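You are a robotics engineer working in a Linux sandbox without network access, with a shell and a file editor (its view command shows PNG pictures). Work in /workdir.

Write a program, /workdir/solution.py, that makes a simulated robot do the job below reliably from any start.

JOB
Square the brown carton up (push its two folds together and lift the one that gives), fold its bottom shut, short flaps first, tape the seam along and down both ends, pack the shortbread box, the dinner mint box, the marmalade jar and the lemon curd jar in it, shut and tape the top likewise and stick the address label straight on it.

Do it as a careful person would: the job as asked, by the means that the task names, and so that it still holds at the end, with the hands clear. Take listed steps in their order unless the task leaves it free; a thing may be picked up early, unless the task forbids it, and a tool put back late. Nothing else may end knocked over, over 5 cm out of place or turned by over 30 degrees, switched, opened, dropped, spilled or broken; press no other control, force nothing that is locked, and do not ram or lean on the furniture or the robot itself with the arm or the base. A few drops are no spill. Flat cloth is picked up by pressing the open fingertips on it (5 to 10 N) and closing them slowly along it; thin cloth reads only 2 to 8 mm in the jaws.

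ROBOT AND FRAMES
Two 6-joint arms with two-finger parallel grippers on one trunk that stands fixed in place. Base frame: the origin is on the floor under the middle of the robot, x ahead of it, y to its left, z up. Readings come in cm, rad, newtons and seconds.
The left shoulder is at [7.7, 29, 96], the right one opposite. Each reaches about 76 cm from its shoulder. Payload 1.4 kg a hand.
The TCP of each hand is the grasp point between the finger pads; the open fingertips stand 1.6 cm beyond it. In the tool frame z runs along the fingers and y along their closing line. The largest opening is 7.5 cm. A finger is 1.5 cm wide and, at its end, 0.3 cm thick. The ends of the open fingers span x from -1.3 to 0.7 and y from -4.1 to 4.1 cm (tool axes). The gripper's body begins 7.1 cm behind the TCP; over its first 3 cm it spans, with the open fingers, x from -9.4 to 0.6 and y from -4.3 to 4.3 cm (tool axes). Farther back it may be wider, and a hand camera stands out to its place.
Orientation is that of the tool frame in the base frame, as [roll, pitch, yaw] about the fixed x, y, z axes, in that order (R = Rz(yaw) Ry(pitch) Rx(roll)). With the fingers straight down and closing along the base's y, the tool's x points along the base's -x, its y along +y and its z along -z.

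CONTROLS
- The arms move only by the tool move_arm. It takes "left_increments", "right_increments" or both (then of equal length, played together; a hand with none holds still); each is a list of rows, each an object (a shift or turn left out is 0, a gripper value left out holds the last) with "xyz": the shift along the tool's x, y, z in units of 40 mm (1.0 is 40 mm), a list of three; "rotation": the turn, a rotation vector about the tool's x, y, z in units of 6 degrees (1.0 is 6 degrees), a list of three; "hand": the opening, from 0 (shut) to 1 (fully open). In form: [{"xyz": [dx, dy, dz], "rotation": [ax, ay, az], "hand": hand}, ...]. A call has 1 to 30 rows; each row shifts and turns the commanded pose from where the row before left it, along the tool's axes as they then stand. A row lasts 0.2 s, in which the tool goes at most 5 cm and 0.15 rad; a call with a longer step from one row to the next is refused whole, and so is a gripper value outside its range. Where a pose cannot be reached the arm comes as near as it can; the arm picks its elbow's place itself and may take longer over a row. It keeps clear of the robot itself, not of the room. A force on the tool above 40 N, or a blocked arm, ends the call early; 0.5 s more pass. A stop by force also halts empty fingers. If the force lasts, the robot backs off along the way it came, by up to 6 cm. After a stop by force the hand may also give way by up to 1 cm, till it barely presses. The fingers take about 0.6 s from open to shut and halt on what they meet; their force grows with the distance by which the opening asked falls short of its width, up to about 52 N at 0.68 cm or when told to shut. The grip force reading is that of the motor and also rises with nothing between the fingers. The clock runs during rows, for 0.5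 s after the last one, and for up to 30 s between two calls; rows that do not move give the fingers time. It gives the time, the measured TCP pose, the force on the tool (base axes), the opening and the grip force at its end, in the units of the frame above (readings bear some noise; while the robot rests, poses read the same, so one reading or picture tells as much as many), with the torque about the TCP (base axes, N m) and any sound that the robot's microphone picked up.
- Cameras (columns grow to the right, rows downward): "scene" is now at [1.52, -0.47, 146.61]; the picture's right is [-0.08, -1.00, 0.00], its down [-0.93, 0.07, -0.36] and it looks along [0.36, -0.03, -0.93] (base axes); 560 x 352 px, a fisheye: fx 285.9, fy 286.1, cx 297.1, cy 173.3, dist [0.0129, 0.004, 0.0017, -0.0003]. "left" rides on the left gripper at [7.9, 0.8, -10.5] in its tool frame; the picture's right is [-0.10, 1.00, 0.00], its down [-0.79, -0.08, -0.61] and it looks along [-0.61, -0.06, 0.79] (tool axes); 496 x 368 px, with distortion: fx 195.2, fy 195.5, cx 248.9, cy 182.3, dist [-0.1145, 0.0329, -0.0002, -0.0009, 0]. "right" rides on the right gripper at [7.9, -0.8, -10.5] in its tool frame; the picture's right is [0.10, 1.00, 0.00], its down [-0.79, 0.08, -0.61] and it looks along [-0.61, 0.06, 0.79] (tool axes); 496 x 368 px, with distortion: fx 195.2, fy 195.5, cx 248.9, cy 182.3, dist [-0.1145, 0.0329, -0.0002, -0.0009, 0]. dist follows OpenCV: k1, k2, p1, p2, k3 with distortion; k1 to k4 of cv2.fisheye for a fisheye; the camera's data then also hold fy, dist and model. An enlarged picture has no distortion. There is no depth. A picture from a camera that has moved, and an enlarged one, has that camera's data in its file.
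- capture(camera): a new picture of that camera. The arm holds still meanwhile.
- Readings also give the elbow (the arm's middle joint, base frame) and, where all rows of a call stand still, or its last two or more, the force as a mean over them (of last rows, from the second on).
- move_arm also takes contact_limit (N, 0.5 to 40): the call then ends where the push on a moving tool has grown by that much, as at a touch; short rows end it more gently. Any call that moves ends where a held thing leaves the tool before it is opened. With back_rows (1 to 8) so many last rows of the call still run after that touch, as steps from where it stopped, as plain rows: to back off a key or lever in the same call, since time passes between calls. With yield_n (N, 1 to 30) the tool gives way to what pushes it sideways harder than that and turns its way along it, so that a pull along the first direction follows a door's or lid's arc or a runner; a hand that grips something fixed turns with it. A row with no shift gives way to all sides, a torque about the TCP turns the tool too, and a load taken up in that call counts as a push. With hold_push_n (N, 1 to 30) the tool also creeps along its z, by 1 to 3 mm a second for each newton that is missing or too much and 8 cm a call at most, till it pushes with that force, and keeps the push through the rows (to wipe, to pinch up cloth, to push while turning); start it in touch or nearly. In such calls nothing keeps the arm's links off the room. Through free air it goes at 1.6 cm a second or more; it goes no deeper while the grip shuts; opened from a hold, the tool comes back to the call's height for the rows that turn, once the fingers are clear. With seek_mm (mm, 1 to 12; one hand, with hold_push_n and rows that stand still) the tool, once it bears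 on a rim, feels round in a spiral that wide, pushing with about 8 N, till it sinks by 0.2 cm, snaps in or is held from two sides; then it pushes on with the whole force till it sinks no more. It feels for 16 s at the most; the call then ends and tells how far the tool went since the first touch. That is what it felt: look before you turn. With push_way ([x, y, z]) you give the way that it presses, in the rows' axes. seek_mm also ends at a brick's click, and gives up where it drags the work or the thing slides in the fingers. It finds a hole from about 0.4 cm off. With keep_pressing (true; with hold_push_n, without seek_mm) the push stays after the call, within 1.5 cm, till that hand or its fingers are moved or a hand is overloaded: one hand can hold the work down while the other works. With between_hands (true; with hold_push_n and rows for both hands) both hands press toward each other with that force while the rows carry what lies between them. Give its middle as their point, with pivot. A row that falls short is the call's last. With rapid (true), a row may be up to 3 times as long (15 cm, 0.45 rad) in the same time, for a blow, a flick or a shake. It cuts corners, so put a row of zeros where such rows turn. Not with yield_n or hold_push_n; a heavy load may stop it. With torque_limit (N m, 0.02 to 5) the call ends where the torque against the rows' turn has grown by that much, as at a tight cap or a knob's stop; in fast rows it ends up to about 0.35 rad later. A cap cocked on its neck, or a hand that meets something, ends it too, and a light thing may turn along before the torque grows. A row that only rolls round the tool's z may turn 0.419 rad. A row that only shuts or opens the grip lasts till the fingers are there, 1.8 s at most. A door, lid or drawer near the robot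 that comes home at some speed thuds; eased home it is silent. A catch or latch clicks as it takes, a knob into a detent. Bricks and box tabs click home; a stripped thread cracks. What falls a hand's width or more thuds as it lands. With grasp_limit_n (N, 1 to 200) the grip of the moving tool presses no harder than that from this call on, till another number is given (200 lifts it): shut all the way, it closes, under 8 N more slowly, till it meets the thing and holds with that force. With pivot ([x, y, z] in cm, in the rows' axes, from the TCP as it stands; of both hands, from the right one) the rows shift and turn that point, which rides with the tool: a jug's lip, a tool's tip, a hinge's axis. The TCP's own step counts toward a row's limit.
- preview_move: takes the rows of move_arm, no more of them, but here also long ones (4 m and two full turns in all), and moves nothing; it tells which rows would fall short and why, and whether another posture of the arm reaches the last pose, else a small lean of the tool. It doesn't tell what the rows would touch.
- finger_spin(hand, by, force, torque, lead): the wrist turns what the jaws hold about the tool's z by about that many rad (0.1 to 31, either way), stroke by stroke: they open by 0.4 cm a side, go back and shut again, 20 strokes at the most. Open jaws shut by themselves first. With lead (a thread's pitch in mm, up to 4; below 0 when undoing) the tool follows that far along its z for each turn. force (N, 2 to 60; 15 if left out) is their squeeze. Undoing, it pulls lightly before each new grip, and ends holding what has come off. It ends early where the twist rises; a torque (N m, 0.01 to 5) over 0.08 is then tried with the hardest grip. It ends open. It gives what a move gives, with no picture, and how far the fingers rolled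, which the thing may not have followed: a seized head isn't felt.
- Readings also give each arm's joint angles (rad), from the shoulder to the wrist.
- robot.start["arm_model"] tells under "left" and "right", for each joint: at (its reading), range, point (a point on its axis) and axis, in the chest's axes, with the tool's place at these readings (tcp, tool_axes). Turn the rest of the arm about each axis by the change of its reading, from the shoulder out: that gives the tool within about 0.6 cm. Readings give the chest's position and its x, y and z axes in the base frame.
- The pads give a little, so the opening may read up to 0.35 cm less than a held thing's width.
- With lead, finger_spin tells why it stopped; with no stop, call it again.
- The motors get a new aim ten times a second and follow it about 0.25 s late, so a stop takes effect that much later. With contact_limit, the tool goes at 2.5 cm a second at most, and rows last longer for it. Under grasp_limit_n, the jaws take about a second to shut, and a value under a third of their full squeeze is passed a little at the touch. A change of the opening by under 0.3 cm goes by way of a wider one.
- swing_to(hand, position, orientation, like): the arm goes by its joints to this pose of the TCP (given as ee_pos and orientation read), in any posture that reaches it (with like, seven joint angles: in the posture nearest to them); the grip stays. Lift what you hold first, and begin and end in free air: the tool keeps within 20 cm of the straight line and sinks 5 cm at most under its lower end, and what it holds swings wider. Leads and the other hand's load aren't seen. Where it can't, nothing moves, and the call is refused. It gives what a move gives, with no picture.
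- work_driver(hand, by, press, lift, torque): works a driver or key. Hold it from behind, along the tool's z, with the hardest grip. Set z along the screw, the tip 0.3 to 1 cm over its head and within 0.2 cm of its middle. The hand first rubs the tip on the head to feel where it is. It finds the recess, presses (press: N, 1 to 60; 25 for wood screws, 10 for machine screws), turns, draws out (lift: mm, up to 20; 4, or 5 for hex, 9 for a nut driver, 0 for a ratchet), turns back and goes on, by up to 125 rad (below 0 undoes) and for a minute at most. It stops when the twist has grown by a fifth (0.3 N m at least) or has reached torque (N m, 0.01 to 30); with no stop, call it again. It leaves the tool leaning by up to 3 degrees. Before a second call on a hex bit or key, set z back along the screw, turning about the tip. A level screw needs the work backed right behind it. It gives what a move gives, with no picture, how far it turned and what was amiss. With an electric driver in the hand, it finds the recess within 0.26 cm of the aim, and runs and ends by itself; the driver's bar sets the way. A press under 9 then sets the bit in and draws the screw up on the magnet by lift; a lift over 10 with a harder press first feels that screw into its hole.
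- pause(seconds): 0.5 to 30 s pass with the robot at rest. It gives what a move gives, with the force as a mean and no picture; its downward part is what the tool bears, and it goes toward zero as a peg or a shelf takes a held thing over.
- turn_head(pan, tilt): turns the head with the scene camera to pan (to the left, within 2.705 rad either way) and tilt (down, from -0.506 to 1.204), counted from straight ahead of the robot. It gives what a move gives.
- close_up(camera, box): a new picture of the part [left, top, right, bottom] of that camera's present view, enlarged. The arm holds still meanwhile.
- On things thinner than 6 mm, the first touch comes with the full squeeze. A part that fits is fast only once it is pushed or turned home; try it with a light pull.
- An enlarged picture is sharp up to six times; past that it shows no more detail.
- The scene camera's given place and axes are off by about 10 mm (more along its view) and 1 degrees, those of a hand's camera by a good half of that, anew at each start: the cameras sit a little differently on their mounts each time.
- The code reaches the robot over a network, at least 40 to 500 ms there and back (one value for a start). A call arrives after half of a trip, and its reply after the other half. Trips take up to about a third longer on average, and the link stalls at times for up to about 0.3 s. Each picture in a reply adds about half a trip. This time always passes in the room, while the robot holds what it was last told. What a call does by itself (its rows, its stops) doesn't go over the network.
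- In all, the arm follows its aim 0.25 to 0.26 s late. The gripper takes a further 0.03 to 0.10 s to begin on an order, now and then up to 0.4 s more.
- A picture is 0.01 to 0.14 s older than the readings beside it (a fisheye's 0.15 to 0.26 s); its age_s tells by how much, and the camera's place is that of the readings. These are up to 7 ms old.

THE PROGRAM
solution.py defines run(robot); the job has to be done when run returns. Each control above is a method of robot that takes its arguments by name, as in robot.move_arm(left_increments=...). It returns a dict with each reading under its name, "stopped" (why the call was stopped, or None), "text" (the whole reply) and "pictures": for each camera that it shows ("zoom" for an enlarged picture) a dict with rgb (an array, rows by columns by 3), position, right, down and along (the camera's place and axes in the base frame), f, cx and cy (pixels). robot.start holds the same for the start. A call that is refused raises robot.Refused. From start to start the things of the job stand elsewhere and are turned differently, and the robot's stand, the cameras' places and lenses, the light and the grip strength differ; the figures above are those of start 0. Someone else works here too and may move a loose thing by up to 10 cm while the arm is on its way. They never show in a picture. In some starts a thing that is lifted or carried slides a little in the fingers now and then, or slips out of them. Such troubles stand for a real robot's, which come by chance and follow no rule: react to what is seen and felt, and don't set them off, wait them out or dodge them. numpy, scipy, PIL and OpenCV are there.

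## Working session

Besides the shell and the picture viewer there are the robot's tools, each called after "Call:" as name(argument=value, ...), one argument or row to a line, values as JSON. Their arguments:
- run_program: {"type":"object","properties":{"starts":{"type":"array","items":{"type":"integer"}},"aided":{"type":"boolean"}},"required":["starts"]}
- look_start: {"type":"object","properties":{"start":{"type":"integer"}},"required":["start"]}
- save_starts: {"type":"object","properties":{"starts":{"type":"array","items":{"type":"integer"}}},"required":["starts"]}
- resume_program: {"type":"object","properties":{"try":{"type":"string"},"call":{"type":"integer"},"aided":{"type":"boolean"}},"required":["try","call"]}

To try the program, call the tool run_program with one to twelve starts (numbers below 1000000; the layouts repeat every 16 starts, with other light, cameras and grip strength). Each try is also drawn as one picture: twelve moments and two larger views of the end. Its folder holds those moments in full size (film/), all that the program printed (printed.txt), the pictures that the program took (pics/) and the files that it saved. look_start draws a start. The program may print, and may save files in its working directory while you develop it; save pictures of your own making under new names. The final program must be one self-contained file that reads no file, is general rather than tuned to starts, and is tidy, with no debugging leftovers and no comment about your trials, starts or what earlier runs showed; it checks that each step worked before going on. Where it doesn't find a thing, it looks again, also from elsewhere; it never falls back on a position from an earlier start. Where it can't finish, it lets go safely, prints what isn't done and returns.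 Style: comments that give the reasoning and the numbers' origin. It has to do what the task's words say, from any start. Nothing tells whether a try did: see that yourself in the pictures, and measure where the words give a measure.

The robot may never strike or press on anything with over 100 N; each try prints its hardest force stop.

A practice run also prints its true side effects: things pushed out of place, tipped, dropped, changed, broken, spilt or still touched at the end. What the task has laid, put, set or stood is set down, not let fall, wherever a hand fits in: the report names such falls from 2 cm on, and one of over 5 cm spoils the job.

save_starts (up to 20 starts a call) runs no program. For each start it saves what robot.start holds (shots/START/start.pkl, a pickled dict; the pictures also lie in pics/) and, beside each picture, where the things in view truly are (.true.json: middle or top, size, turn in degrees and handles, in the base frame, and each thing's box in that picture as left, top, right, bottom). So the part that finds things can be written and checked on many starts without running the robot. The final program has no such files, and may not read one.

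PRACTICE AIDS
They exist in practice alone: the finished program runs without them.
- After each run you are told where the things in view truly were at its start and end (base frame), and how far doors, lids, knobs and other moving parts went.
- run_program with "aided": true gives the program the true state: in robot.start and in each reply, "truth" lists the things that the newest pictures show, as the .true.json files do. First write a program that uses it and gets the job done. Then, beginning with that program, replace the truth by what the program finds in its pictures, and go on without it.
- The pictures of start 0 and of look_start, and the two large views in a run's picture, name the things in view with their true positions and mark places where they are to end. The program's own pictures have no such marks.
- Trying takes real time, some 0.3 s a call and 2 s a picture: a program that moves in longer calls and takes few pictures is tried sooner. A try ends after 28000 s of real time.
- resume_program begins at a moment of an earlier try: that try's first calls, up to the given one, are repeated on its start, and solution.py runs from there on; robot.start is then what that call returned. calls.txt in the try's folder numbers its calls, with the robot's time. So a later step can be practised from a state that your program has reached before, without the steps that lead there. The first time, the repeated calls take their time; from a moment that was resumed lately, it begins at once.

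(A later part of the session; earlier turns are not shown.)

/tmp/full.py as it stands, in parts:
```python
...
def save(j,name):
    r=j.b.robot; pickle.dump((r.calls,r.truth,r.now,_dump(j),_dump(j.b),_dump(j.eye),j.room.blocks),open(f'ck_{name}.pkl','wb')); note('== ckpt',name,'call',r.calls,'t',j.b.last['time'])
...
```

```bash
cd /workdir; cat s3/a_geom.py s3/b_kin.py s3/dev.py s3/e_3dry.py
```

```text
import math
from contextlib import suppress
from itertools import product

import cv2
import numpy as np
from scipy.optimize import least_squares

# ---------------------------------------------------------------- geometry
# Lengths are in cm and forces in N. Angles are in degrees, except for joints.

X, Y, Z = np.eye(3)
I3 = np.eye(3)
ZERO = np.zeros(3)
norm = np.linalg.norm


def V(*a):
    return np.array(a, float)


def unit(v):
    return v / norm(v)


def cross(a, b):
    return V(a[1] * b[2] - a[2] * b[1], a[2] * b[0] - a[0] * b[2], a[0] * b[1] - a[1] * b[0])


def sin(a):
    return math.sin(math.radians(a))


def cos(a):
    return math.cos(math.radians(a))


def wrap(a, period=360):
    return (a + period / 2) % period - period / 2


def heading(a):
    """The level direction at azimuth a."""
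    return V(cos(a), sin(a), 0)


def azimuth(v):
    return math.degrees(math.atan2(v[1], v[0]))


def rmat(v):
    """Rotation vector (rad) to matrix."""
    return cv2.Rodrigues(np.array(v, float))[0]


def rvec(R):
    """Matrix to rotation vector (rad), exact for small turns too."""
    v = V(R[2, 1] - R[1, 2], R[0, 2] - R[2, 0], R[1, 0] - R[0, 1]) / 2
    s, c = norm(v), (np.trace(R) - 1) / 2
    if c < -0.99:
        return cv2.Rodrigues(R)[0].ravel()
    return v * (math.atan2(s, c) / s if s > 1e-9 else 1.0)


def rot(axis, a):
    return rmat(unit(axis) * math.radians(a))


def frame(z, x):
    """The axes with the given z, and x as near the given one as can be."""
    z = unit(z)
    x = unit(x - z * (x @ z))
    return np.column_stack([x, cross(z, x), z])


DOWN = frame(-Z, -X)


class Failed(Exception):
    """A step could not be done."""


class Unplanned(Failed):
    """No way was found to do it, so it was not begun."""


def expect(ok, otherwise):
    if not ok:
        raise Failed(otherwise)

# ---------------------------------------------------------------- the arms' model
# Link lengths and joint ranges are those of robot.start["arm_model"]. Its third
# joint is fixed, which leaves six: pan, three pitches, wrist yaw and roll.

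SIDE = {'left': 1, 'right': -1}
OTHER = {'left': 'right', 'right': 'left'}
LOW = V(-2.583, -1.536, 0.035, -1.536, 0.035, -2.059)
HIGH = V(3.019, 2.059, 3.054, 1.536, 3.107, 2.059)
UPPER, FORE, CRANK = 26.4, math.hypot(24.5, 6), math.atan2(6, 24.5)
WRIST = V(-4.4, 0, -16.63)          # where the yaw and roll axes meet, in tool axes
SPRING = V(80, 80, 80, 10, 10, 10)  # N m per rad by which a joint lags its command
TIP = V(0, 0, 1.5)
# On the fingers' sloping edge, which is level when they tilt by 40 degrees: a point 4 cm from
# the tip, and the point midway between tip and heel.
FINGER_EDGE, FINGER_BAR = V(-3.2, 0, -1.4), V(-5.05, 0, -2.05)


def solve(hand, p, R):
    """Joint angles for a TCP pose, and how far each is from its limit (rad, below 0 if past)."""
    s = SIDE[hand]
    w = p + R @ WRIST - V(6, 30 * s, 96)
    pan = math.atan2(w[1], w[0])
    ca, sa = math.cos(pan), math.sin(pan)
    (xx, _, zx), (xy, _, zy), (xz, _, zz) = ca * R[0] + sa * R[1], ca * R[1] - sa * R[0], R[2]
    yaw, pitch = math.asin(max(-1, min(1, zy))), math.atan2(-zx, -zz)
    ct, st, cb, sb = math.cos(pitch), math.sin(pitch), math.cos(yaw), math.sin(yaw)
    roll = math.atan2(-(st * sb * xx + cb * xy + ct * sb * xz), st * xz - ct * xx)
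    r, h = math.hypot(w[0], w[1]) - 2 + 7.4 * st, w[2] + 7.4 * ct
    d = math.hypot(r, h)
    bend = math.acos(max(-1, min(1, (d * d - UPPER ** 2 - FORE ** 2) / (2 * UPPER * FORE))))
    lift = math.atan2(r, h) - math.atan2(FORE * math.sin(bend), UPPER + FORE * math.cos(bend))
    elbow = bend + CRANK
    wrist = (pitch - lift - elbow) % (2 * math.pi) - math.pi
    q = V(-s * pan, lift, elbow, wrist, math.pi / 2 + s * yaw, s * roll)
    slack = np.minimum(q - LOW, HIGH - q)
    slack[2] = min(HIGH[2] - elbow, (UPPER + FORE - d) / 16)  # near straight, the elbow reads large false forces
    return q, slack


def links(hand, q):
    """Shoulder, elbow and wrist-pitch points, the last link's axes, and the TCP pose."""
    s = SIDE[hand]
    R = rmat((0, 0, -s * q[0]))
    shoulder = V(6, 30 * s, 96) + 2 * R[:, 0]
    elbow = shoulder + UPPER * (R @ V(math.sin(q[1]), 0, math.cos(q[1])))
    knuckle = elbow + R @ rmat((0, q[1] + q[2] - math.pi / 2, 0)) @ V(24.5, 0, 6)
    link = R @ rmat((0, q[1] + q[2] + q[3] - math.pi, 0))
    R = link @ rmat((s * (q[4] - math.pi / 2), 0, 0)) @ rmat((0, 0, s * q[5])) @ DOWN
    return shoulder, elbow, knuckle, link, knuckle - 7.4 * link[:, 2] - R @ WRIST, R


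def tool_pose(hand, q):
    return links(hand, q)[4:]


def jacobian(hand, q):
    """Tool shift (m) and turn (rad) per rad of each joint."""
    p, R = tool_pose(hand, q)
    moved = [tool_pose(hand, q + 1e-5 * e) for e in np.eye(6)]
    return np.array([np.r_[(p2 - p) / 100, rvec(R2 @ R.T)] for p2, R2 in moved]).T / 1e-5


def deflection(hand, q, force, at=TIP, torque=ZERO):
    """The joints are springs: so far they must be told beyond q to exert a force at a tool point."""
    arm = tool_pose(hand, q)[1] @ at / 100
    return jacobian(hand, q).T @ np.r_[force, torque + cross(arm, force)] / SPRING


# The gripper as spheres (x, y, z, radius) in tool axes. A finger is a triangular plate: its
# edge on the camera's side is straight, the other slopes back to a heel. It thickens outward
# from 0.3 cm at the tip to 2.8 cm at its root.
FINGER_XZ = [(0.4, 1.3), (-0.5, 1.3), (0.3, 0), (-1.5, 0.1), (0.1, -1.4), (-2.4, -1.1), (-1.2, -2.4),
             (-0.2, -3), (-3.5, -2.5), (-2.4, -3.9), (-4.6, -3.9), (-0.6, -4.7), (-6, -5.4),
             (-0.8, -6.2), (-3.2, -6), (-8.1, -6.4)]
FINGER = np.array([(x, r, z, r) for x, z in FINGER_XZ for r in [0.15 + 0.16 * (1.6 - z)]])
PALM = np.array([(x, y, -8.3, 1.3) for x in (-8.2, -5.7, -3.1, -0.6) for y in (-3.1, -1, 1, 3.1)]
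                + [(-4.4, 0, z, 3) for z in (-10.8, -13, -15)]
                + [(x, 0, -12, 0.7) for x in (-0.5, 1, 2.5, 4, 5.5)] + [(8.3, 0, -11.6, 2.1)])
N_FINGER = 2 * len(FINGER)


def spheres(hand, q, gap, load=None):
    """The whole arm as spheres in the base frame, the fingers first."""
    shoulder, elbow, knuckle, link, p, R = links(hand, q)
    finger = FINGER + (0, gap / 2, 0, 0)
    tool = np.vstack([finger, finger * (1, -1, 1, 1), PALM] + ([] if load is None else [load]))
    tool[:, :3] = p + tool[:, :3] @ R.T
    wrist = knuckle + np.array([(0, 0, 0), (0, 0, -5), (3.5, 0, -5), (6.5, 0, -5)]) @ link.T
    fore = elbow + np.outer(np.linspace(0, 0.85, 7), knuckle - elbow)
    upper = shoulder + np.outer(np.linspace(0.4, 0.85, 4), elbow - shoulder)
    return np.vstack([tool, np.c_[np.vstack([wrist, fore, upper]), np.full(15, 4.0)]])


class Room:
    """Named blocks (middle, axes, size) that the arms keep clear of."""

    def __init__(self):
        # The robot's own deck and the pole that carries its head.
        self.blocks = {'deck': (V(4.5, 0, 84), I3, V(24, 86, 10)), 'pole': (V(-4, 0, 120), I3, V(6, 6, 70))}

    def put(self, name, middle, axes, size):
        self.blocks[name] = (middle, axes, V(*size))

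    def has(self, prefix):
        return any(k.startswith(prefix) for k in self.blocks)

    def drop(self, prefix):
        self.blocks = {k: v for k, v in self.blocks.items() if not k.startswith(prefix)}

    def gauge(self, touch=(), ignore=(), others=None):
        """A function that gives each sphere's clearance. Fingers may meet the blocks in touch."""
        names = [k for k in self.blocks if not k.startswith(tuple(ignore))]
        middle, axes, size = (np.array([self.blocks[k][i] for k in names]) for i in range(3))
        free = np.array([k.startswith(tuple(touch)) for k in names])

        def clearance(s):
            d = np.abs((s[None, :, :3] - middle[:, None]) @ axes) - size[:, None] / 2
            d = norm(np.maximum(d, 0), axis=2) + np.minimum(d.max(2), 0)
            d[free, :N_FINGER] = 99
            d = d.min(0)
            if others is not None:
                d = np.minimum(d, (norm(s[:, None, :3] - others[:, :3], axis=2) - others[:, 3]).min(1))
            return d - s[:, 3]
        return clearance


def fit_pose(hand, point, at, R0, gauge=None, gap=0.0, weight=I3, room=1.0, spare=0.12, load=None):
    """The joint angles that put the tool point `at` on `point`, turned as near R0 as the joint
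    limits (with `spare` rad left) and the obstacles (with `room` cm left) allow. `weight` says
    how much a turn about each of its rows counts. Also returns the worst shortfall."""
    def state(v):
        R = rmat(v) @ R0
        q, slack = solve(hand, point - R @ at, R)
        short = [10 * np.maximum(0, spare - slack)]
        if gauge:
            short.append(np.maximum(0, room - gauge(spheres(hand, q, gap, load))))
        return q, np.concatenate(short)

    q, short = state(ZERO)
    if short.max() > 0:
        v = least_squares(lambda v: np.r_[weight @ v, 4 * state(v)[1]], ZERO, max_nfev=40, xtol=1e-4).x
        q, short = state(v)
    return q, short.max()


def find_path(hand, q0, q1, gauge, gap, load, room, rounds):
    """Way points in joint space from q0 to q1: straight if that is free, else by two random
    trees, shortened afterwards. A sphere that is nearer than `room` to something at either end
    may stay that near."""
    def clear(q):
        return gauge(spheres(hand, q, gap, load))

    c0, c1 = clear(q0), clear(q1)

    def free(q):
        near = [np.where(c < room, c - 0.25, room) + max(0, 6 * norm(q - e) - 2) for c, e in ((c0, q0), (c1, q1))]
        return q[2] > CRANK + 0.2 and np.all(clear(q) >= np.minimum(room, np.minimum(*near)))

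    def edge(a, b):
        n = int(np.abs((b - a) * V(50, 50, 45, 28, 22, 14)).sum() / 2) + 2
        order = sorted(range(1, n), key=lambda k: -(k & -k))
        return all(free(a + (b - a) * k / n) for k in order)

    if edge(q0, q1):
        return [q1]
    rng = np.random.default_rng(0)
    trees = [[[q0]], [[q1]]]
    for k in range(rounds):
        mine, theirs = trees[k % 2], trees[1 - k % 2]
        aim = np.clip(q0 + (q1 - q0) * rng.random() + rng.normal(0, 0.25 + k / 1500, 6), LOW + 0.1, HIGH - 0.1)
        branch = min(mine, key=lambda b: norm(b[-1] - aim))
        q = branch[-1] + (aim - branch[-1]) * min(1, rng.uniform(0.15, 0.7) / norm(aim - branch[-1]))
        if not (free(q) and edge(branch[-1], q)):
            continue
        mine.append(branch + [q])
        for meet in sorted(theirs, key=lambda b: norm(b[-1] - q))[:2]:
            if edge(q, meet[-1]):
                path = mine[-1] + meet[::-1]
                path = path[::-1] if k % 2 else path
                for _ in range(40):
                    u, v = sorted(rng.uniform(0, len(path) - 1, 2))
                    a, b = (path[int(w)] + (path[int(w) + 1] - path[int(w)]) * (w % 1) for w in (u, v))
                    if int(u) < int(v) and edge(a, b):
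                        path = path[:int(u) + 1] + [a, b] + path[int(v) + 1:]
                return path[1:]
    raise Unplanned(f'no free way for the {hand} arm')



# ---------------------------------------------------------------- dev only
import pickle, builtins, glob, time, os, json
np.set_printoptions(precision=1,suppress=True,linewidth=220,legacy='1.25')
_LOG=None; DRY=bool(os.environ.get('DRY'))
def note(*a):
    global _LOG
    if _LOG is None: _LOG=open('log.txt','w')
    builtins.print(*[round(x,2) if isinstance(x,float) else x for x in a],file=_LOG,flush=True)
class Count:
    def __init__(s,r): s._r=r; s.calls=0; s.start=r.start; s.Refused=r.Refused; s.truth={t['name']:t for t in r.start.get('truth',[])}; s.now=dict(s.truth); s.shots=[]
    def __getattr__(s,k):
        if k.startswith('_'): raise AttributeError(k)
        f=getattr(s._r,k)
        def g(**a):
            s.calls+=1; r=f(**a)
            if 'truth' in r: s.now={t['name']:t for t in r['truth']}; s.truth.update(s.now)
            if r.get('stopped'): note('STOP',s.calls,r['stopped'][:80],[r[h+'_finger_gap'] for h in SIDE])
            if k=='move_arm' and max(norm(r[h+'_force']) for h in SIDE)>27: note('  force',s.calls,[V(*r[h+'_force']).round() for h in SIDE])
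            if r.get('heard'): note('  heard',s.calls,r['heard'])
            for l in r.get('text','').split('\n')*(k!='preview_move'):
                if 'short by' in l or 'out of reach' in l: note('  !!',s.calls,l[:250])
            return r
        return g
def _dump(o): return {k:(('obj',type(x).__name__,_dump(x)) if type(x).__module__==__name__ and not isinstance(x,Count) and k!='b' else _plain(x)) for k,x in o.__dict__.items() if k not in('robot','b','room','eye','masks')}
def _plain(x): return x
def _load(o,d):
    for k,x in d.items():
        if isinstance(x,tuple) and len(x)==3 and isinstance(x[0],str) and x[0]=='obj': v=globals()[x[1]].__new__(globals()[x[1]]); _load(v,x[2]); x=v
        o.__dict__[k]=x
def save(j,name):
    r=j.b.robot; pickle.dump((r.calls,r.truth,r.now,_dump(j),_dump(j.b),_dump(j.eye),j.room.blocks),open(f'ck_{name}.pkl','wb')); note('== ckpt',name,'call',r.calls,'t',j.b.last['time'])
def restore(robot,run,name):
    n,tr,now,dj,db,de,bl=pickle.load(open(glob.glob(f'/workdir/runs/{run}*/ck_{name}.pkl')[0],'rb'))
    r=Count(robot); r.calls=n; r.truth=tr; r.now=now
    if os.environ.get('DRY'): robot.st=dict(db['last'])
    r.start=db['last']; Eye.mount=lambda s,h:None; j=Job(r); _load(j,dj); _load(j.b,db); _load(j.eye,de); j.room.blocks=bl; return j
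def state(b):
    t=b.robot.now; g=lambda k:t.get('brown carton '+k,{}).get('now',np.nan); c=t.get('brown carton',{})
    return f"| C{c.get('centre')} y{c.get('yaw')} t{c.get('tilt')} wall {g('left wall'):.0f} bot "+' '.join(f"{g(k+' bottom flap'):.0f}" for k in('left','right','front','back'))+' top '+' '.join(f"{g(k+' top flap'):.0f}" for k in('left','right','front','back'))
def whois(b,h,q,gap,**k):
    s=spheres(h,q,gap,b.load[h]); best=[]
    for n in b.room.blocks:
        if n.startswith(tuple(k.get('ignore',()))): continue
        r=Room(); r.blocks={n:b.room.blocks[n]}; d=r.gauge(k.get('touch',()))(s); best.append((round(d.min(),1),n,int(d.argmin())))
    o=OTHER[h]; t=spheres(o,k.get('other',b.joints(o)),b.gap(o),b.load[o]); d=norm(s[:,None,:3]-t[:,:3],axis=2)-t[:,3]-s[:,3:]
    best.append((round(d.min(),1),'arm',int(np.unravel_index(d.argmin(),d.shape)[0])))
    return sorted(best,key=lambda x:x[0])[:2]
def dproject(c,P):
    d=np.atleast_2d(P)-c['position']; x,y,z=d@c['right'],d@c['down'],d@c['along']; k=c.get('dist')
    r=np.hypot(x,y)+1e-12; t=np.arctan2(r,z); s=t*(1+k[0]*t**2+k[1]*t**4+k[2]*t**6+k[3]*t**8)/r
    return np.column_stack([c['cx']+c['f']*x*s,c['cy']+c['fy']*y*s])[0]
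if DRY:
    def expect(ok,why):
        if not ok: note('  (dry)',why)
    def pressing(h,q,*a,**k): return q
def flat_truth(T):
    w=T['brown carton inside']; n=-heading(w['yaw']+90); u=cross(n,Z); return Carton(V(*w['top'][:2],TABLE+.68)-4.5*n-8.5*u,u,n,2.)
def carton_truth(T,g):
    nm={'left':'brown carton left wall','right':'brown carton right wall','A':'brown carton','B':'brown carton back wall'}
    P={k:V(*T[n]['centre']) for k,n in nm.items() if n in T}
    a=T.get(nm['left'],T.get(nm['right'],{})).get('now',180-T.get(nm['B'],{}).get('now',90))
    def make(v): return g.turned(rot(Z,v[2]),g.mid+V(v[0],v[1],v[3])).but(angle=a if not g.taped else 90.)
    def f(v):
        c=make(v); W=[c.wall(k)[0]+c.out(k)*.17 for k in PANELS]
        return np.concatenate([min((w-p for w in (W[:2] if k in SIDE else W[2:])),key=norm) for k,p in P.items()]+[v*.003])
    r=least_squares(f,np.zeros(4)); c=make(r.x); end='top' if g.taped else 'bottom'; c.flaps=dict(c.flaps)
    for k in PANELS:
        h=c.flap(k,0)[0]; cand=[t for n,t in T.items() if end+' flap' in n and norm(V(*t['pivot'])-h)<3]
        if cand: c.flaps[k]=cand[0]['now']
    return c,len(P),np.abs(r.fun).max()
def gun_truth(T,R0):
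    t=T.get('red tape gun')
    if t is None or 'handles' not in t: return None
    c=V(*t['centre']); hd=V(*t['handles'][0])-c
    def f(v):
        R=rmat(v)@R0; e=heading(t['yaw']); hz=np.abs(R[2])@V(30.7,12.5,5.8)
        return np.r_[(R@V(-9.34,-1.7,0)-hd)/.05,(np.degrees(np.arccos(np.clip(R[2,2],-1,1)))-t['tilt'])/.3,cross(e,R[:,0])[2]/(.005*np.hypot(*R[:2,0])+1e-3),(hz-np.diff(t['foot_top_z']))/.1,v*.1]
    r=least_squares(f,np.zeros(3)); R=rmat(r.x)@R0
    return c-R@GUN_MIDDLE,R,np.abs(r.fun).max()

def keep(e,tag,shot):
    r=e.b.robot
    if not DRY: pickle.dump((shot.pic,r.now,{k:v for k,v in e.b.last.items() if k not in('pictures','truth')},e.room.blocks),open(f'shot_{r.calls:03d}_{tag}.pkl','wb'))
def told_carton(j,found):
    q,c=found; s=f'  see#{j.b.robot.calls} {q:.2f} {c.mid} {azimuth(c.u):.0f} n{c.n[2]:.0f} a{c.angle:.0f} {[round(x) for x in c.flaps.values()]}'
    try:
        t=carton_truth(j.b.robot.now,c); s+=f' | err {c.mid-t[0].mid} {azimuth(c.u)-azimuth(t[0].u):.0f} a{t[0].angle:.0f} {[round(x) for x in t[0].flaps.values()]} res {t[2]:.1f}'
    except Exception: pass
    note(s)
TRUE={'gun':'red tape gun','label':'address label'}
def told_thing(j,name,found):
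    q,o,R=found; t=j.b.robot.now.get(TRUE.get(name,name)); m=o+R@GUN_MIDDLE if name=='gun' else o
    e=m-V(*t['centre']) if t else None
    if q<.7 or e is None or norm(e)>.5: note('  thing',j.b.robot.calls,name,q,m,e,t and (t['yaw'],t.get('tilt')))
def told_gun(j,found):
    q,o,R=found; was=j.held('right'); t=None if DRY else gun_truth(j.b.robot.now,R)
    note('   gun',q,'moved',o-was[0],np.degrees(rvec(R@was[1].T)).round(),'err',t and o-t[0])
def told_roll(j,key,look):
    c=j.c; note('roll',j.b.robot.calls,np.array(key[:3]),(j.held('right')[0]-c.at())@np.column_stack([c.u,c.w,Z]))
def told_packed(j,name,hand):
    if DRY:
        c=j.c; j.packed=getattr(j,'packed',{}); j.packed[name]=(j.slot(name,hand)[0],c.axes,GOODS[name]); return
    j.b.robot.capture(camera=hand); t=j.b.robot.now.get(name); c=j.c
    note('packed',name,t and ((V(*t['centre'])-c.at())@np.column_stack([c.u,c.w,Z]),t.get('tilt')))
def told_inside(j,hand,q,name):
    if getattr(j,'packed',None):
        r=Room(); r.blocks=j.packed; d=r.gauge()(spheres(hand,q,GOODS[name][1]+1.2)); note('inside',name,d.min(),d.argmin())

if DRY:
  class Eye(Eye):
    def __init__(s,b): s.b=b; s.room=b.room; s.view=None
    def overview(s): return None
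    def calibrate(s):
        t=s.b.robot.truth; d=t.get('microwave timer dial',t.get('microwave power dial')); s.o=o=V(d['centre'][0]-58,d['centre'][1]-46.6,0); s.front=30+o[0]; s.side=-59+o[1]; s.furnish(V(s.front,s.side,TABLE-3))
    def flat_carton(s): return 1,flat_truth(s.b.robot.truth)
    def find(s,name,shot):
        t=s.b.robot.truth.get(TRUE.get(name,name)) or {'centre':s.o+V(51.4,-41.6,76.9),'yaw':10}; R=rot(Z,t['yaw']+90*(name=='label'))
        return 1,V(*t['centre'])-(name=='gun')*R@GUN_MIDDLE,R
    def confirm(s,name,o,R): return 1,o,R
    def below(s,name,o,R,h): return 1,o,R
    def held_gun(s,o,R): return 1,o,R
    def label(s,o,R,h=None): return 1,o,R
    def tape(s,c): return [1,1]
    def carton(s,g): return 1,g[0]
```

```bash
cd /workdir; cat s3/c_motion.py s3/d_things.py; cat tools/dryall.sh; cat tools/hdr.py; cat tools/ed.py
```

```text
# ---------------------------------------------------------------- moving

class Stopped(Failed):
    """A move ended early."""


def as_rows(poses):
    return [{'xyz': (R.T @ (p2 - p) / 4).tolist(), 'rotation': (np.degrees(rvec(R.T @ R2)) / 6).tolist()}
            for (p, R), (p2, R2) in zip(poses, poses[1:])]


def falls_short(reply):
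    return 'short by' in reply['text'] or 'out of reach' in reply['text']


class Arms:
    """Both arms: what they read, what they were last told, and how to move them."""

    def __init__(self, robot):
        self.robot = robot
        self.last = robot.start
        self.room = Room()
        self.bias = dict.fromkeys(SIDE, ZERO)  # where the fingertips truly are, less where they read
        self.told = {h: self.joints(h) for h in SIDE}
        self.adrift = set()  # hands whose command is in doubt since a stop
        self.load = {h: None for h in SIDE}  # spheres of what a hand carries, in tool axes

    def pose(self, hand):
        r, p, y = self.last[hand + '_orientation']
        return self.last[hand + '_ee_pos'] + self.bias[hand], rmat(y * Z) @ rmat(p * Y) @ rmat(r * X)

    def correct(self, hand, by):
        """Take note that the hand truly is further on than was thought."""
        p, R = tool_pose(hand, self.told[hand])
        self.bias[hand] = self.bias[hand] + by
        self.told[hand] = solve(hand, p + by, R)[0]

    def point(self, hand, at=TIP):
        p, R = self.pose(hand)
        return p + R @ at

    def joints(self, hand):
        return solve(hand, *self.pose(hand))[0]

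    def gap(self, hand):
        return self.last[hand + '_finger_gap']

    def gauge(self, hand, touch=(), ignore=(), other=None):
        """Clearance from the room and from the other arm (as it stands, or at the joints given)."""
        o = OTHER[hand]
        q = self.joints(o) if other is None else other
        return self.room.gauge(touch, ignore, spheres(o, q, self.gap(o), self.load[o]))

    def move(self, ways, gaps=None, speed=15.0, rest=0, **options):
        """Play joint way points, {hand: [q, ...]}, with the hands in step, at a speed in cm/s.
        `gaps` gives finger openings in cm, {way point: opening}, each set as the hands leave for
        that way point (or after the last). `rest` rows at the end let things settle."""
        poses = {h: [tool_pose(h, self.told[h])] for h in ways}
        here = {h: self.told[h] for h in ways}
        first_row = [0]
        step, turn = min(4.6, speed / 5), min(0.14, max(0.04, speed / 110))
        for k in range(max(len(w) for w in ways.values())):
            there = {h: w[min(k, len(w) - 1)] for h, w in ways.items()}
            n = 1
            while True:
                leg = {h: [tool_pose(h, here[h] + (there[h] - here[h]) * i / n) for i in range(n + 1)] for h in ways}
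                worst = max(max(norm(b[0] - a[0]) / step, norm(rvec(a[1].T @ b[1])) / turn)
                            for v in leg.values() for a, b in zip(v, v[1:]))
                if worst <= 1:
                    break
                n = max(n + 1, int(n * worst))
            for h in ways:
                poses[h] += leg[h][1:]
            here = there
            first_row.append(first_row[-1] + n)
        rows = {h: as_rows(v + v[-1:] * rest) for h, v in poses.items()}
        for h in rows:
            for k, gap in (gaps or {}).items():
                rows[h][first_row[k]]['hand'] = min(1.0, (gap[h] if isinstance(gap, dict) else gap) / 7.5)
        for i in range(0, len(rows[h]), 30):
            self.last = self.robot.move_arm(**{h + '_increments': r[i:i + 30] for h, r in rows.items()}, **options)
            if self.last['stopped'] or falls_short(self.last):
                # After a stop the robot aims both arms at where they stand.
                for h in SIDE if self.last['stopped'] else ways:
                    self.told[h] = self.joints(h)
                    self.adrift.add(h)
                raise Stopped(self.last['stopped'] or 'a pose is out of reach')
        self.told.update(here)

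    def allowed(self, hand, way):
        """Whether the robot, which keeps its arms apart by its own measure, would go through these postures."""
        rows = as_rows([tool_pose(hand, q) for q in [self.told[hand]] + way])
        reply = self.robot.preview_move(**{hand + '_increments': rows})
        note('  preview', reply['text'][:200])
        return not falls_short(reply)

    def anchor(self, hand):
        """Rows are relative, so in free air after a stop the hand is told its pose outright."""
        p, R = tool_pose(hand, self.told[hand])
        angles = [math.atan2(R[2, 1], R[2, 2]), -math.asin(R[2, 0]), math.atan2(R[1, 0], R[0, 0])]
        with suppress(self.robot.Refused):
            self.last = self.robot.swing_to(hand=hand, position=(p - self.bias[hand]).tolist(), orientation=angles,
                                            like=np.insert(self.told[hand], 2, 0).tolist())
            self.adrift.discard(hand)
        note('anchor', hand, self.pose(hand)[0] - p, self.adrift)

    def grip(self, hand, gap, **options):
        self.move({hand: [self.told[hand]]}, {0: gap}, rest=2, **options)

    def shift(self, shifts, **options):
        """Move hands straight on, {hand: vector}, from where they stand, which lets off any push."""
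        self.move({h: line(h, self.joints(h), by) for h, by in shifts.items()}, **options)

    def feel(self, starts, way, far, step=0.4):
        """From postures {hand: q}, step each hand along a direction till it lags: it has met something.
        The force reading is too coarse for a light touch, but the joints give, and that shows."""
        self.move({h: [offset(h, q, -way * step), q] for h, q in starts.items()}, speed=8)
        origin = {h: self.point(h) @ way for h in starts}
        for k in range(1, int(far / step) + 1):
            self.move({h: [offset(h, starts[h], way * step * k)] for h in origin}, speed=5)
            note('   feel', k, [round(step * k - self.point(h) @ way + o, 2) for h, o in origin.items()])
            origin = {h: o for h, o in origin.items() if step * k - (self.point(h) @ way - o) < 0.5}
            if not origin:
                return
        expect(False, 'nothing was felt where it should be')

    def travel(self, goals, gap=None, speed=23.0):
        """Go to postures, {hand: q}, round whatever is in the way. Fingers that are to narrow do
        so at the start; those that are to widen do so at the end."""
        def path(h, other):
            task = h, self.told[h], goals[h], self.gauge(h, other=other), self.gap(h), self.load[h]
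            with suppress(Failed):
                return find_path(*task, 3.5, 200)
            return find_path(*task, 2.0, 1500)

        def go(ways):
            if gap is None:
                self.move(ways, None, speed)
            else:
                last = gap if isinstance(gap, dict) else dict.fromkeys(ways, gap)
                narrow = {h: min(last[h], self.gap(h)) for h in ways}
                self.move(ways, {0: narrow, max(len(w) for w in ways.values()): last}, speed,
                          rest=1 + 2 * any(last[h] > narrow[h] + 0.5 for h in ways))
            for h in self.adrift & set(ways):
                self.anchor(h)

        if len(goals) == 2:
            ways = {h: path(h, goals[OTHER[h]]) for h in goals}
            if self.apart(ways):
                return go(ways)
        # One at a time, first the hand whose goal is further from the other arm.
        for h in sorted(goals, key=lambda h: -self.gauge(h, ignore=tuple(self.room.blocks)[1:])(
                spheres(h, goals[h], self.gap(h))).min()):
            go({h: path(h, None)})

    def apart(self, ways):
        """Whether the arms stay 3.5 cm apart when both ways are played in step."""
        for k in np.arange(0, max(len(w) for w in ways.values()), 0.1):
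            a, b = (spheres(h, w[0] + (w[1] - w[0]) * (k % 1), self.gap(h), self.load[h]) for h in ways
                    for w in [([self.told[h]] + ways[h] + ways[h][-1:] * 99)[int(k):]])
            if (norm(a[:, None, :3] - b[:, :3], axis=2) - a[:, 3:] - b[:, 3]).min() < 3.5:
                return False
        return True


def reach(hand, p, R, at=ZERO):
    """Joints for a pose of a tool point, leaning the tool where a joint would hit its limit."""
    q, short = fit_pose(hand, p + R @ (TIP - at), TIP, R, spare=0.05)
    if short > 0.3:
        raise Failed(f'the {hand} arm cannot reach {np.round(p)}')
    return q


def offset(hand, q, by):
    p, R = tool_pose(hand, q)
    return reach(hand, p + by, R)


def line(hand, q, by):
    """Way points that take the tool straight on from the pose at q."""
    n = int(norm(by) / 3) + 1
    return [offset(hand, q, by * k / n) for k in range(1, n + 1)]


def camera_in(way, tilt):
    """Fingers tilted from straight down toward a level direction, the camera on that side."""
    return frame(way * sin(tilt) - Z * cos(tilt), way * cos(tilt) + Z * sin(tilt))


def camera_out(way, tilt):
    """The same with the camera on the other side."""
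    return camera_in(way, tilt) @ rot(Z, 180)


def pressing(hand, q, force, at=TIP, torque=ZERO):
    """The command that holds the arm at q while it exerts a force."""
    q = np.clip(q + deflection(hand, q, force, at, torque), LOW + 0.03, HIGH - 0.03)
    q[2] = max(q[2], CRANK + 0.12)
    return q



# ---------------------------------------------------------------- the things

TABLE = 74.0
LENGTH, WIDTH, HEIGHT = 24.0, 17.0, 10.0  # the carton, between its creases
FLAP, CARD = 8.5, 0.35
PANELS = ('left', 'right', 'far', 'near')
SHUT = dict.fromkeys(PANELS, 90.0)
LYING, ON_FLAPS, ON_BOTTOM = TABLE + 8.8, TABLE + 13.6, TABLE + 5.3  # height of its middle


class Carton:
    """The carton as a tube with a middle, a long axis u (toward its left end) and an axis n toward
    the flaps being worked on. `angle` is that of its corners (0 flat, 90 square). `flaps` are the
    angles of the four flaps at n (0 in line with their walls, 90 shut); `taped` says whether
    those at the other end are shut."""

    def __init__(self, mid, u, n, angle=90.0, flaps=None, taped=False):
        self.mid, self.u, self.n, self.angle, self.taped = mid, u, n, angle, taped
        self.flaps = flaps or dict.fromkeys(PANELS, 0.0)
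        self.w = cross(u, n)
        self.across = self.w * sin(angle) - u * cos(angle)  # along the end walls
        self.axes = np.column_stack([u, -self.w, n])

    def but(self, **changes):
        now = {k: getattr(self, k) for k in ('mid', 'u', 'n', 'angle', 'taped')}
        flaps = {k: changes.pop(k, a) for k, a in self.flaps.items()}
        return Carton(**{**now, 'flaps': flaps, **changes})

    def turned(self, R, mid):
        return self.but(mid=mid, u=R @ self.u, n=R @ self.n)

    def rolled(self, a):
        """Turned by quarters about its long axis, and back on the table."""
        c = self.turned(rot(self.u, a), self.mid)
        return c.but(mid=V(*c.mid[:2], LYING if abs(c.n[2]) < 0.5 else ON_BOTTOM if c.taped and c.n[2] > 0 else ON_FLAPS))

    def at(self, u=0.0, w=0.0, z=0.0):
        """A point counted from the middle of the rim."""
        return self.mid + self.u * u + self.w * w + self.n * (HEIGHT / 2 + z)

    def wall(self, k):
        """Middle, outward normal and length of a wall."""
        s = 1 if k in ('left', 'far') else -1
        if k in SIDE:
            return self.mid + s * self.u * LENGTH / 2, s * cross(self.n, self.across), WIDTH
        return self.mid + s * self.across * WIDTH / 2, s * self.w, LENGTH

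    def out(self, k):
        return self.wall(k)[1]

    def flap(self, k, a):
        """Hinge, direction and outward normal of a flap at angle a. The long flaps hinge 0.4 cm
        higher, so that they lie on the short ones."""
        mid, out, _ = self.wall(k)
        hinge = mid + self.n * (HEIGHT / 2 + (0 if k in SIDE else 0.4))
        return hinge, self.n * cos(a) - out * sin(a), out * cos(a) + self.n * sin(a)

    def blocks(self):
        """Walls and flaps as thin blocks."""
        found = {}
        for k in PANELS:
            mid, out, length = self.wall(k)
            side, under = cross(self.n, out), 0 if self.taped else FLAP
            found['box wall ' + k] = (mid + out * CARD / 2 - self.n * under / 2, np.column_stack([self.n, side, -out]),
                                      V(HEIGHT + under + 0.3, length + CARD, CARD))
            hinge, along, normal = self.flap(k, self.flaps[k])
            found['box flap ' + k] = (hinge + along * FLAP / 2 + normal * CARD / 2,
                                      np.column_stack([along, side, -normal]),
                                      V(FLAP, length - (0.6 if k in SIDE else 0), CARD))
        if self.taped:
            found['box floor'] = (self.mid - self.n * HEIGHT / 2, self.axes, V(LENGTH, WIDTH, 0.6))
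        return found

    def corners(self):
        return np.vstack([corners(*block) for block in self.blocks().values()])

    def edges(self):
        """Points along the edges of its outline, as spheres without size."""
        local = (self.corners() - self.mid) @ self.axes
        steps = np.linspace(local.min(0), local.max(0), 7)
        rim = [steps[ijk, (0, 1, 2)] for ijk in np.ndindex(7, 7, 7) if sum(k in (0, 6) for k in ijk) > 1]
        return carried(np.c_[rim, np.zeros(len(rim))], self.mid, self.axes)


def corners(mid, axes, size):
    return mid + (np.array([(i, j, k) for i in (-1, 1) for j in (-1, 1) for k in (-1, 1)]) * size / 2) @ axes.T


GOODS = {'shortbread box': V(11, 5, 3.6), 'dinner mint box': V(9, 4.5, 3),
         'marmalade jar': V(5.2, 5.2, 6), 'lemon curd jar': V(5.2, 5.2, 6)}

# The label overhangs its feeder by 2.4 cm; the fingertips take 1.4 cm of that.
LABEL, LABEL_Z, LABEL_PINCH = V(11.4, 7.6), TABLE + 7.5, 4.3
LABEL_PLACE = -3.6  # from the seam

GOODS_WEIGHT = 1.5
# Their places in the carton (along u, along w), in packing order: the jars side by side at the right end.
SLOTS = {'shortbread box': (2.3, 3.4), 'dinner mint box': (1.5, -3.4), 'marmalade jar': (-8, 3.5), 'lemon curd jar': (-7.7, -3.5)}

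# The tape gun's frame has its origin in the roller, x from the handle toward the roller, y toward
# the side of the tape roll, and z up as it lies on its side. Spheres are (x, y, z, radius).
GUN_Z, ROLLER_R, GUN_WEIGHT, GUN_MASS_AT = TABLE + 2.9, 1.25, 4.4, V(-9.6, 4.5, 0)
ON_END, ON_TOP = LENGTH / 2 + CARD + ROLLER_R, 0.4 + ROLLER_R  # the roller's axis as it bears on the carton
GUN_MIDDLE, GUN_GRIP = V(-14.1, 5, 0), V(-21, 3.3, -0.5)
GUN = np.array([(0, 0, z, ROLLER_R) for z in (-1.5, 0, 1.5)] + [(-1.7, 2.2, z, 0.5) for z in (-2, 0, 2)]
               + [(-10.6 + 3.2 * cos(a), 5.7 + 3.2 * sin(a), 0, 2.7) for a in range(0, 360, 45)]
               + [(x, 3.3, 0, 1.4) for x in (-18, -21, -24, -26.5, -28.2)]
               + [(x, 0, -2.5, 0.4) for x in (-4, -8, -12, -16)])


def gun_blocks(roller, R):
    return {'gun body': (roller + R @ V(-7.5, 5, 0), R, V(17.5, 12.5, 5.8)),
            'gun handle': (roller + R @ V(-23, 3.3, 0), R, V(13, 3, 3))}


def carried(balls, origin, R):
    return np.c_[origin + balls[:, :3] @ R.T, balls[:, 3]]


def outline(mid, axes, size):
    """One of the goods as three spheres in a row."""
    return carried(np.array([(k * (size[0] - size[1]) / 2, 0, 0, size[1] / 2) for k in (-1, 0, 1)]), mid, axes)


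# What a hand has to keep clear while it carries a thing.
SHAPES = {'gun': GUN, **{name: outline(ZERO, I3, size) + (0, 0, 0, 0.4) for name, size in GOODS.items()}}
#!/bin/bash
# dryall.sh layouts... : compact dry-run summary
cd /workdir
one(){ n=$1; mkdir -p tmp/d$n; r=$(DRYDIR=/workdir/tmp/d$n timeout 400 python3 tools/dry3.py $n 2>&1 | tail -1); 
(echo "#$n $r"; grep -a "${G:-carry\|far side\|stand \|^work\|packer\|^pack\|place}" tmp/d$n/log.txt | sed 's/np.float64//g;s/  */ /g;s/\[ /[/g;s/\. / /g;s/\.\]/]/g' | cut -c1-${W:-150}) > tmp/d$n/sum.txt; }
export -f one; printf "%s\n" "$@" | xargs -P2 -I{} bash -c 'one {}'; for n in "$@"; do cat tmp/d$n/sum.txt; done
import os,sys,pickle,json,glob,importlib.util,numpy as np
os.environ["DRY"]="1"; os.chdir('/workdir/tmp')
sp=importlib.util.spec_from_file_location('sol','/workdir/solution.py'); S=importlib.util.module_from_spec(sp); sys.modules['sol']=S; sp.loader.exec_module(S)
globals().update({k:v for k,v in S.__dict__.items() if not k.startswith('__')})
class R0: start=pickle.load(open('/workdir/shots/0/start.pkl','rb')); Refused=Exception; st=None
def truth(n): return {t['name']:t for t in json.load(open(f'/workdir/shots/{n}/pics/000_scene.true.json'))['things']}
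import os,re
os.chdir('/workdir/s3')
F={'a':'a_geom.py','b':'b_kin.py','c':'c_motion.py','d':'d_things.py','dev':'dev.py','see':'e_1see.py','eye':'e_2eye.py','dry':'e_3dry.py','f':'f_job.py','flaps':'g_1flaps.py','tape':'g_2tape.py','pack':'g_3pack.py','label':'g_4label.py','run':'run.py'}
def sub(f,a,b,n=1):
    f=F[f]; s=open(f).read(); assert a in s,(f,a); open(f,'w').write(s.replace(a,b) if n==0 else s.replace(a,b,n))
def cut(f,a,b,new):
    f=F[f]; s=open(f).read(); i=s.index(a); j=s.index(b,i) if b else len(s); open(f,'w').write(s[:i]+new+s[j:])
```

```bash
cd /workdir; for r in runs/080_start*; do echo "$r: $(grep -a 'heard\|^tape' $r/log.txt | grep -a 'snap\|^tape' | sed 's/  heard //' | tr '\n' ';' | cut -c1-420)"; done; grep -a -B12 -A12 -m1 'snap' runs/080_start35/log.txt | cut -c1-170
```

```text
runs/080_start20: 178 snap;tape 1.0 0.98 True True;328 snap;tape 1.0 1.0 True True;
runs/080_start33: 
runs/080_start34: 147 snap;tape 1.0 1.0 True True;332 snap, rip, snap;tape 1.0 1.0 True True;
runs/080_start35: 135 snap;tape 1.0 1.0 True True;304 rip, snap, rip, rip;320 snap, rip, snap, rip, snap;tape 1.0 1.0 True False;354 rip, snap, rip, rip;370 snap, rip, snap, rip, snap;tape 1.0 1.0 True False;404 rip, snap, rip, rip;420 snap;tape 1.0 1.0 True False;
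runs/080_start38: 179 snap;tape 1.0 1.0 True True;385 snap;tape 1.0 1.0 True True;
runs/080_start39: 149 snap;tape 1.0 1.0 True True;311 snap, rip, snap, rip, snap;tape 1.0 1.0 True True;
runs/080_start40: 144 snap;tape 1.0 1.0 True True;343 snap;tape 1.0 1.0 True True;
runs/080_start41: 181 snap;tape 1.0 1.0 True True;
runs/080_start44: 170 snap;tape 1.0 1.0 True True;446 snap, rip;447 snap;tape 1.0 0.0 True True;510 snap;567 snap;
runs/080_start46: 160 snap;tape 1.0 1.0 True True;318 snap, rip;319 snap;tape 0.96 1.0 True True;
runs/080_start48: 202 snap;tape 1.0 1.0 True True;
runs/080_start49: 215 snap;tape 1.0 1.0 True True;438 snap;tape 1.0 0.2 True True;488 snap, rip, snap;tape 1.0 0.18 True True;522 rip, snap, rip;537 rip, snap, rip;538 snap;tape 1.0 0.22 True False;
roll 123 [-3.   1.6 80. ] [-2.7 -0.   1.3]
   gun 0.72 moved [0.2 0.2 0.2] [ 0. -0.  1.] err [ 0.5 -0.2 -0.4]
  preview every row is in reach
  heard 129 rip, rip
roll 129 [ 3.   1.6 78. ] [3.6 0.2 1.6]
  heard 130 rip
roll 130 [10.8  1.6 66. ] [10.4  0.4  2.1]
roll 131 [14.  -0.9 43. ] [14.  -0.1 -0.7]
   gun 0.72 moved [-1.2  0.3 -0.9] [ 0.  2. -1.] err [ 0.3 -0.2  0.1]
roll 133 [13.6 -1.  43. ] [13.1 -0.3 -0.8]
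  heard 134 rip
roll 134 [13.6 -4.2 43. ] [13.3 -0.2 -4.1]
  heard 135 snap
roll 135 [13.6 -4.2 50. ] [13.3 -0.1 -4.2]
roll 136 [16.6  7.  85. ] [17.   0.2  6.8]
   gun 0.97 moved [-0.2  1.   0.8] [-2. -4.  0.] err [-0.   0.1 -0.3]
  laid [-0.2 -0.6  0. ] [-0.1 -0.4 -0.1]
  see#147 0.89 [ 39.9 -16.5  87.2] 125 n1 a89 [90, 91, 91, 90] | err [ 0.2 -0.2 -0.4] -0 a89 [90, 90, 90, 90] res 0.0
tape 1.0 1.0 True True
== ckpt 5 call 148 t 304.7
carry [40.  -8.  82.8] 87 0.13 [7.5, 7.5]
  approach 0.95 0.12
clamped [array([-7.4,  9.7,  0.5]), array([  7.4, -10.1,   0.1])] | C[33.7, -21.2, 87.6] y-50.0 t90 wall 89 bot 90 90 90 90 top 1 nan 0 nan
carried [array([ 1.3, 12.3,  3.6]), array([ -0.6, -12.5,   2. ])] | C[38.3, -8.4, 92.2] y-94.0 t177 wall 89 bot 90 90 90 90 top 1 nan 0 nan
  see#154 1.02 [38.6 -8.  82.7] 85 n0 a90 [3, 0, -2, 5] | err [-0.   0.  -0.1] 0 a90 [1, 0, -2, 5] res 0.2
```

```bash
cd /workdir; grep -a -n -B14 -A34 'heard 304' runs/080_start35/log.txt | cut -c1-150; grep -a -l 'rip, snap, rip' runs/0[67]*/log.txt | head -20; ls runs/080_start35 | grep -a 'shot_3[0-3]'
```

```text
186-near 90 | C[48.2, -10.7, 79.2] y-54.0 t90 wall nan bot nan 90 90 90 top 90 90 46 87 [ 4.  -5.8  1.3]
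187-  see#287 0.98 [ 41.2 -15.9  78.8] 126 n1 a90 [88, 88, 46, 46] | err [-0.  -0.1 -0.4] -1 a90 [88, 88, 46, 45] res 0.1
188-== ckpt 11 call 287 t 635.4
189-work 2.64 60 1.35 -0.05
190-  gun hover 0.96 [-0. -0. -0.]
191-gun gap 2.21
192-   gun 0.81 moved [ 1.2  0.5 -0.5] [ 2. -4. -3.] err [ 0.1 -0.2 -0.2]
193-shut [-2.6 -4.   1.1] [ 6.3 -0.1 -7.8] -251.06 | C[48.2, -10.7, 79.2] y-54.0 t90 wall 89 bot 90 nan nan 90 top 90 90 90 87
194-  see#298 0.93 [ 41.2 -15.9  78.8] 126 n1 a90 [90, 90, 90, 90] | err [-0.  -0.  -0.4] -0 a90 [90, 90, 90, 87] res 0.0
195-roll 299 [-16.5  -5.  110. ] [-16.   -0.2  -4.6]
196-   gun 0.8 moved [ 0.4 -0.2 -0.4] [-1. -1. -0.] err [ 0.4 -0.4 -0.5]
197-roll 301 [-15  -5 110] [-14.3  -0.3  -5.5]
198-   gun 0.79 moved [-0.1  0.  -0. ] [0. 0. 0.] err [ 0.6 -0.3 -0.6]
199-roll 303 [-13.6  -5.  110. ] [-13.9   0.1  -5.1]
200:  heard 304 rip, snap, rip, rip
201-roll 304 [-13.6  -1.2 103. ] [-13.1   0.1  -1.1]
202-roll 305 [-10.6   2.2  78. ] [-10.6   0.1   2. ]
203-   gun 0.85 moved [0.3 0.6 0.4] [ 1. -0. -2.] err [ 0.7  0.1 -0.3]
204-roll 307 [-10.4   1.6  78. ] [-10.3   0.3   1.7]
205-  heard 308 rip, rip
206-roll 308 [-3.   1.6 80. ] [-2.8 -0.1  1.3]
207-   gun 0.75 moved [ 0.1 -0.   0.2] [-0.  0.  1.] err [ 0.1 -0.1 -0.3]
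208-  preview every row is in reach
209-  heard 314 rip, rip
210-roll 314 [ 3.   1.6 78. ] [3.7 0.2 1.5]
211-  heard 315 rip, rip
212-roll 315 [10.8  1.6 66. ] [10.3  0.4  2. ]
213-roll 316 [14.  -0.9 43. ] [13.8 -0.1 -0.8]
214-   gun 0.76 moved [-0.8  0.3 -0.9] [ 1.  2. -1.] err [ 0.3 -0.3 -0. ]
215-roll 318 [13.6 -1.  43. ] [12.9 -0.5 -1. ]
216-  heard 319 rip
217-roll 319 [13.6 -4.2 43. ] [13.4 -0.2 -4.1]
218-  heard 320 snap, rip, snap, rip, snap
219-roll 320 [13.6 -4.2 50. ] [13.4 -0.2 -4.3]
220-roll 321 [16.6  7.  85. ] [16.8  0.2  6.7]
221-   gun 0.98 moved [-0.2  1.   0.9] [-2. -4.  1.] err [-0.1  0.2 -0.1]
222-  laid [-0.2 -0.5  0. ] [-0.1 -0.3 -0. ]
223-  see#332 0.91 [ 41.2 -15.9  78.9] 126 n1 a90 [90, 91, 89, 89] | err [-0.  -0.  -0.3] -1 a90 [90, 90, 90, 90] res 0.1
224-tape 1.0 1.0 True False
225-AGAIN tape one strip does not cover the seam
226-  see#335 0.89 [ 41.2 -15.9  78.9] 126 n1 a90 [90, 91, 89, 89] | err [ 0.  -0.  -0.3] -1 a90 [90, 90, 90, 90] res 0.1
227-work 3.0 60 1.42 0.07
228-  gun hover 0.95 [ 0. -0. -0.]
229-gun gap 2.18
230-   gun 0.82 moved [ 1.   0.4 -0.5] [ 2. -4. -3.] err [ 0.1 -0.1 -0.3]
231-shut [-3.2 -3.3  0.9] [ 6.2  0.3 -7.9] -254.36 | C[48.2, -10.7, 79.2] y-54.0 t90 wall 89 bot 90 nan nan 90 top 90 90 90 90
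232-  see#348 0.88 [ 41.2 -15.9  78.9] 126 n1 a90 [90, 90, 90, 90] | err [-0.1 -0.1 -0.3] -1 a90 [90, 90, 90, 90] res 0.1
233-roll 349 [-16.5  -5.  110. ] [-16.1   0.1  -4.7]
234-   gun 0.78 moved [ 0.5 -0.2 -0.4] [-1. -1. -0.] err [ 0.7 -0.2 -0.5]
runs/065_start8/log.txt
runs/071_start14/log.txt
runs/071_start15/log.txt
runs/071_start22/log.txt
runs/077_start36/log.txt
shot_300_zoom.pkl
shot_302_zoom.pkl
shot_306_zoom.pkl
shot_309_zoom.pkl
shot_317_zoom.pkl
shot_326_zoom.pkl
shot_332_zoom.pkl
shot_333_zoom.pkl
shot_335_zoom.pkl
shot_336_zoom.pkl
shot_337_zoom.pkl
shot_338_zoom.pkl
```

```bash
cd /workdir; for r in 065_start8 071_start14 071_start15 071_start22 077_start36; do echo "== $r"; grep -a -B1 -A2 'rip, snap, rip' runs/$r/log.txt | cut -c1-100 | tr '\n' ';'; echo; tail -1 runs/$r/log.txt | cut -c1-100; done; ls runs/071_start14/film; ls runs/071_start14/*.png; for r in runs/080_start{20,34,38,39}; do grep -a -A2 'roll .* \[-13.6  -5' $r/log.txt | grep -a heard | tr '\n' ';'; done
```

```text
== 065_start8
roll 320 [-13.6  -5.  110. ] [-13.8  -0.2  -5.1];  heard 321 snap, rip, snap, rip, rip;roll 321 [-13.6  -1.2 103. ] [-13.1  -0.2  -1. ];roll 322 [-10.6   2.2  78. ] [-10.3   0.1   2.5];
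DONE
== 071_start14
roll 354 [-13.6  -5.  110. ] [-13.9   0.1  -5.1];  heard 355 rip, snap, rip;roll 355 [-13.6  -1.2 103. ] [-13.3   0.5  -0.8];roll 356 [-10.6   2.2  78. ] [-11.    0.4   2.7];--;roll 369 [13.6 -1.  43. ] [13.9  0.1 -1.1];  heard 370 snap, rip, snap, rip;roll 370 [13.6 -4.2 43. ] [13.5 -0.1 -4.2];  heard 371 snap, rip, snap;
DONE
== 071_start15
roll 297 [-13.6  -5.  110. ] [-14.1  -0.1  -5.1];  heard 298 rip, snap, rip, rip;roll 298 [-13.6  -1.2 103. ] [-13.2   0.1  -1. ];roll 299 [-10.6   2.2  78. ] [-10.5  -0.    2.2];
DONE
== 071_start22
roll 331 [-13.6  -5.  110. ] [-13.8  -0.1  -5.1];  heard 332 rip, snap, rip, snap, rip, rip;roll 332 [-13.6  -1.2 103. ] [-13.2   0.2  -0.8];roll 333 [-10.6   2.2  78. ] [-10.7   0.4   2.3];
FAILED the gun was not found
== 077_start36
roll 454 [13.6 -4.2 43. ] [13.3  0.1 -4.1];  heard 455 snap, rip, snap, rip, snap;roll 455 [13.6 -4.2 50. ] [13.3  0.2 -4.2];roll 456 [16.6  7.  85. ] [16.7  0.3  7.1];
DONE
00_0s.png
01_29s.png
02_64s.png
03_89s.png
04_127s.png
05_185s.png
06_268s.png
07_375s.png
08_541s.png
09_635s.png
10_745s.png
11_872s.png
runs/071_start14/film.png
  heard 162 rip, rip;  heard 312 rip, rip;  heard 131 rip, rip;  heard 316 rip, rip;  heard 163 rip, rip;  heard 369 rip, rip;  heard 133 rip, rip;  heard 295 rip, rip;
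```

```bash
cd /workdir; python3 -c "
from PIL import Image
ims=[Image.open(f'runs/{r}/film.png') for r in ('071_start14','071_start15')]
print(ims[0].size)
w,h=ims[0].size
o=Image.new('RGB',(w,2*(h-int(h*.55))))
for i,m in enumerate(ims): o.paste(m.crop((0,int(h*.55),w,h)),(0,i*(h-int(h*.55))))
o.save('tmp/v.png')"
```

```text
(1280, 1000)
```

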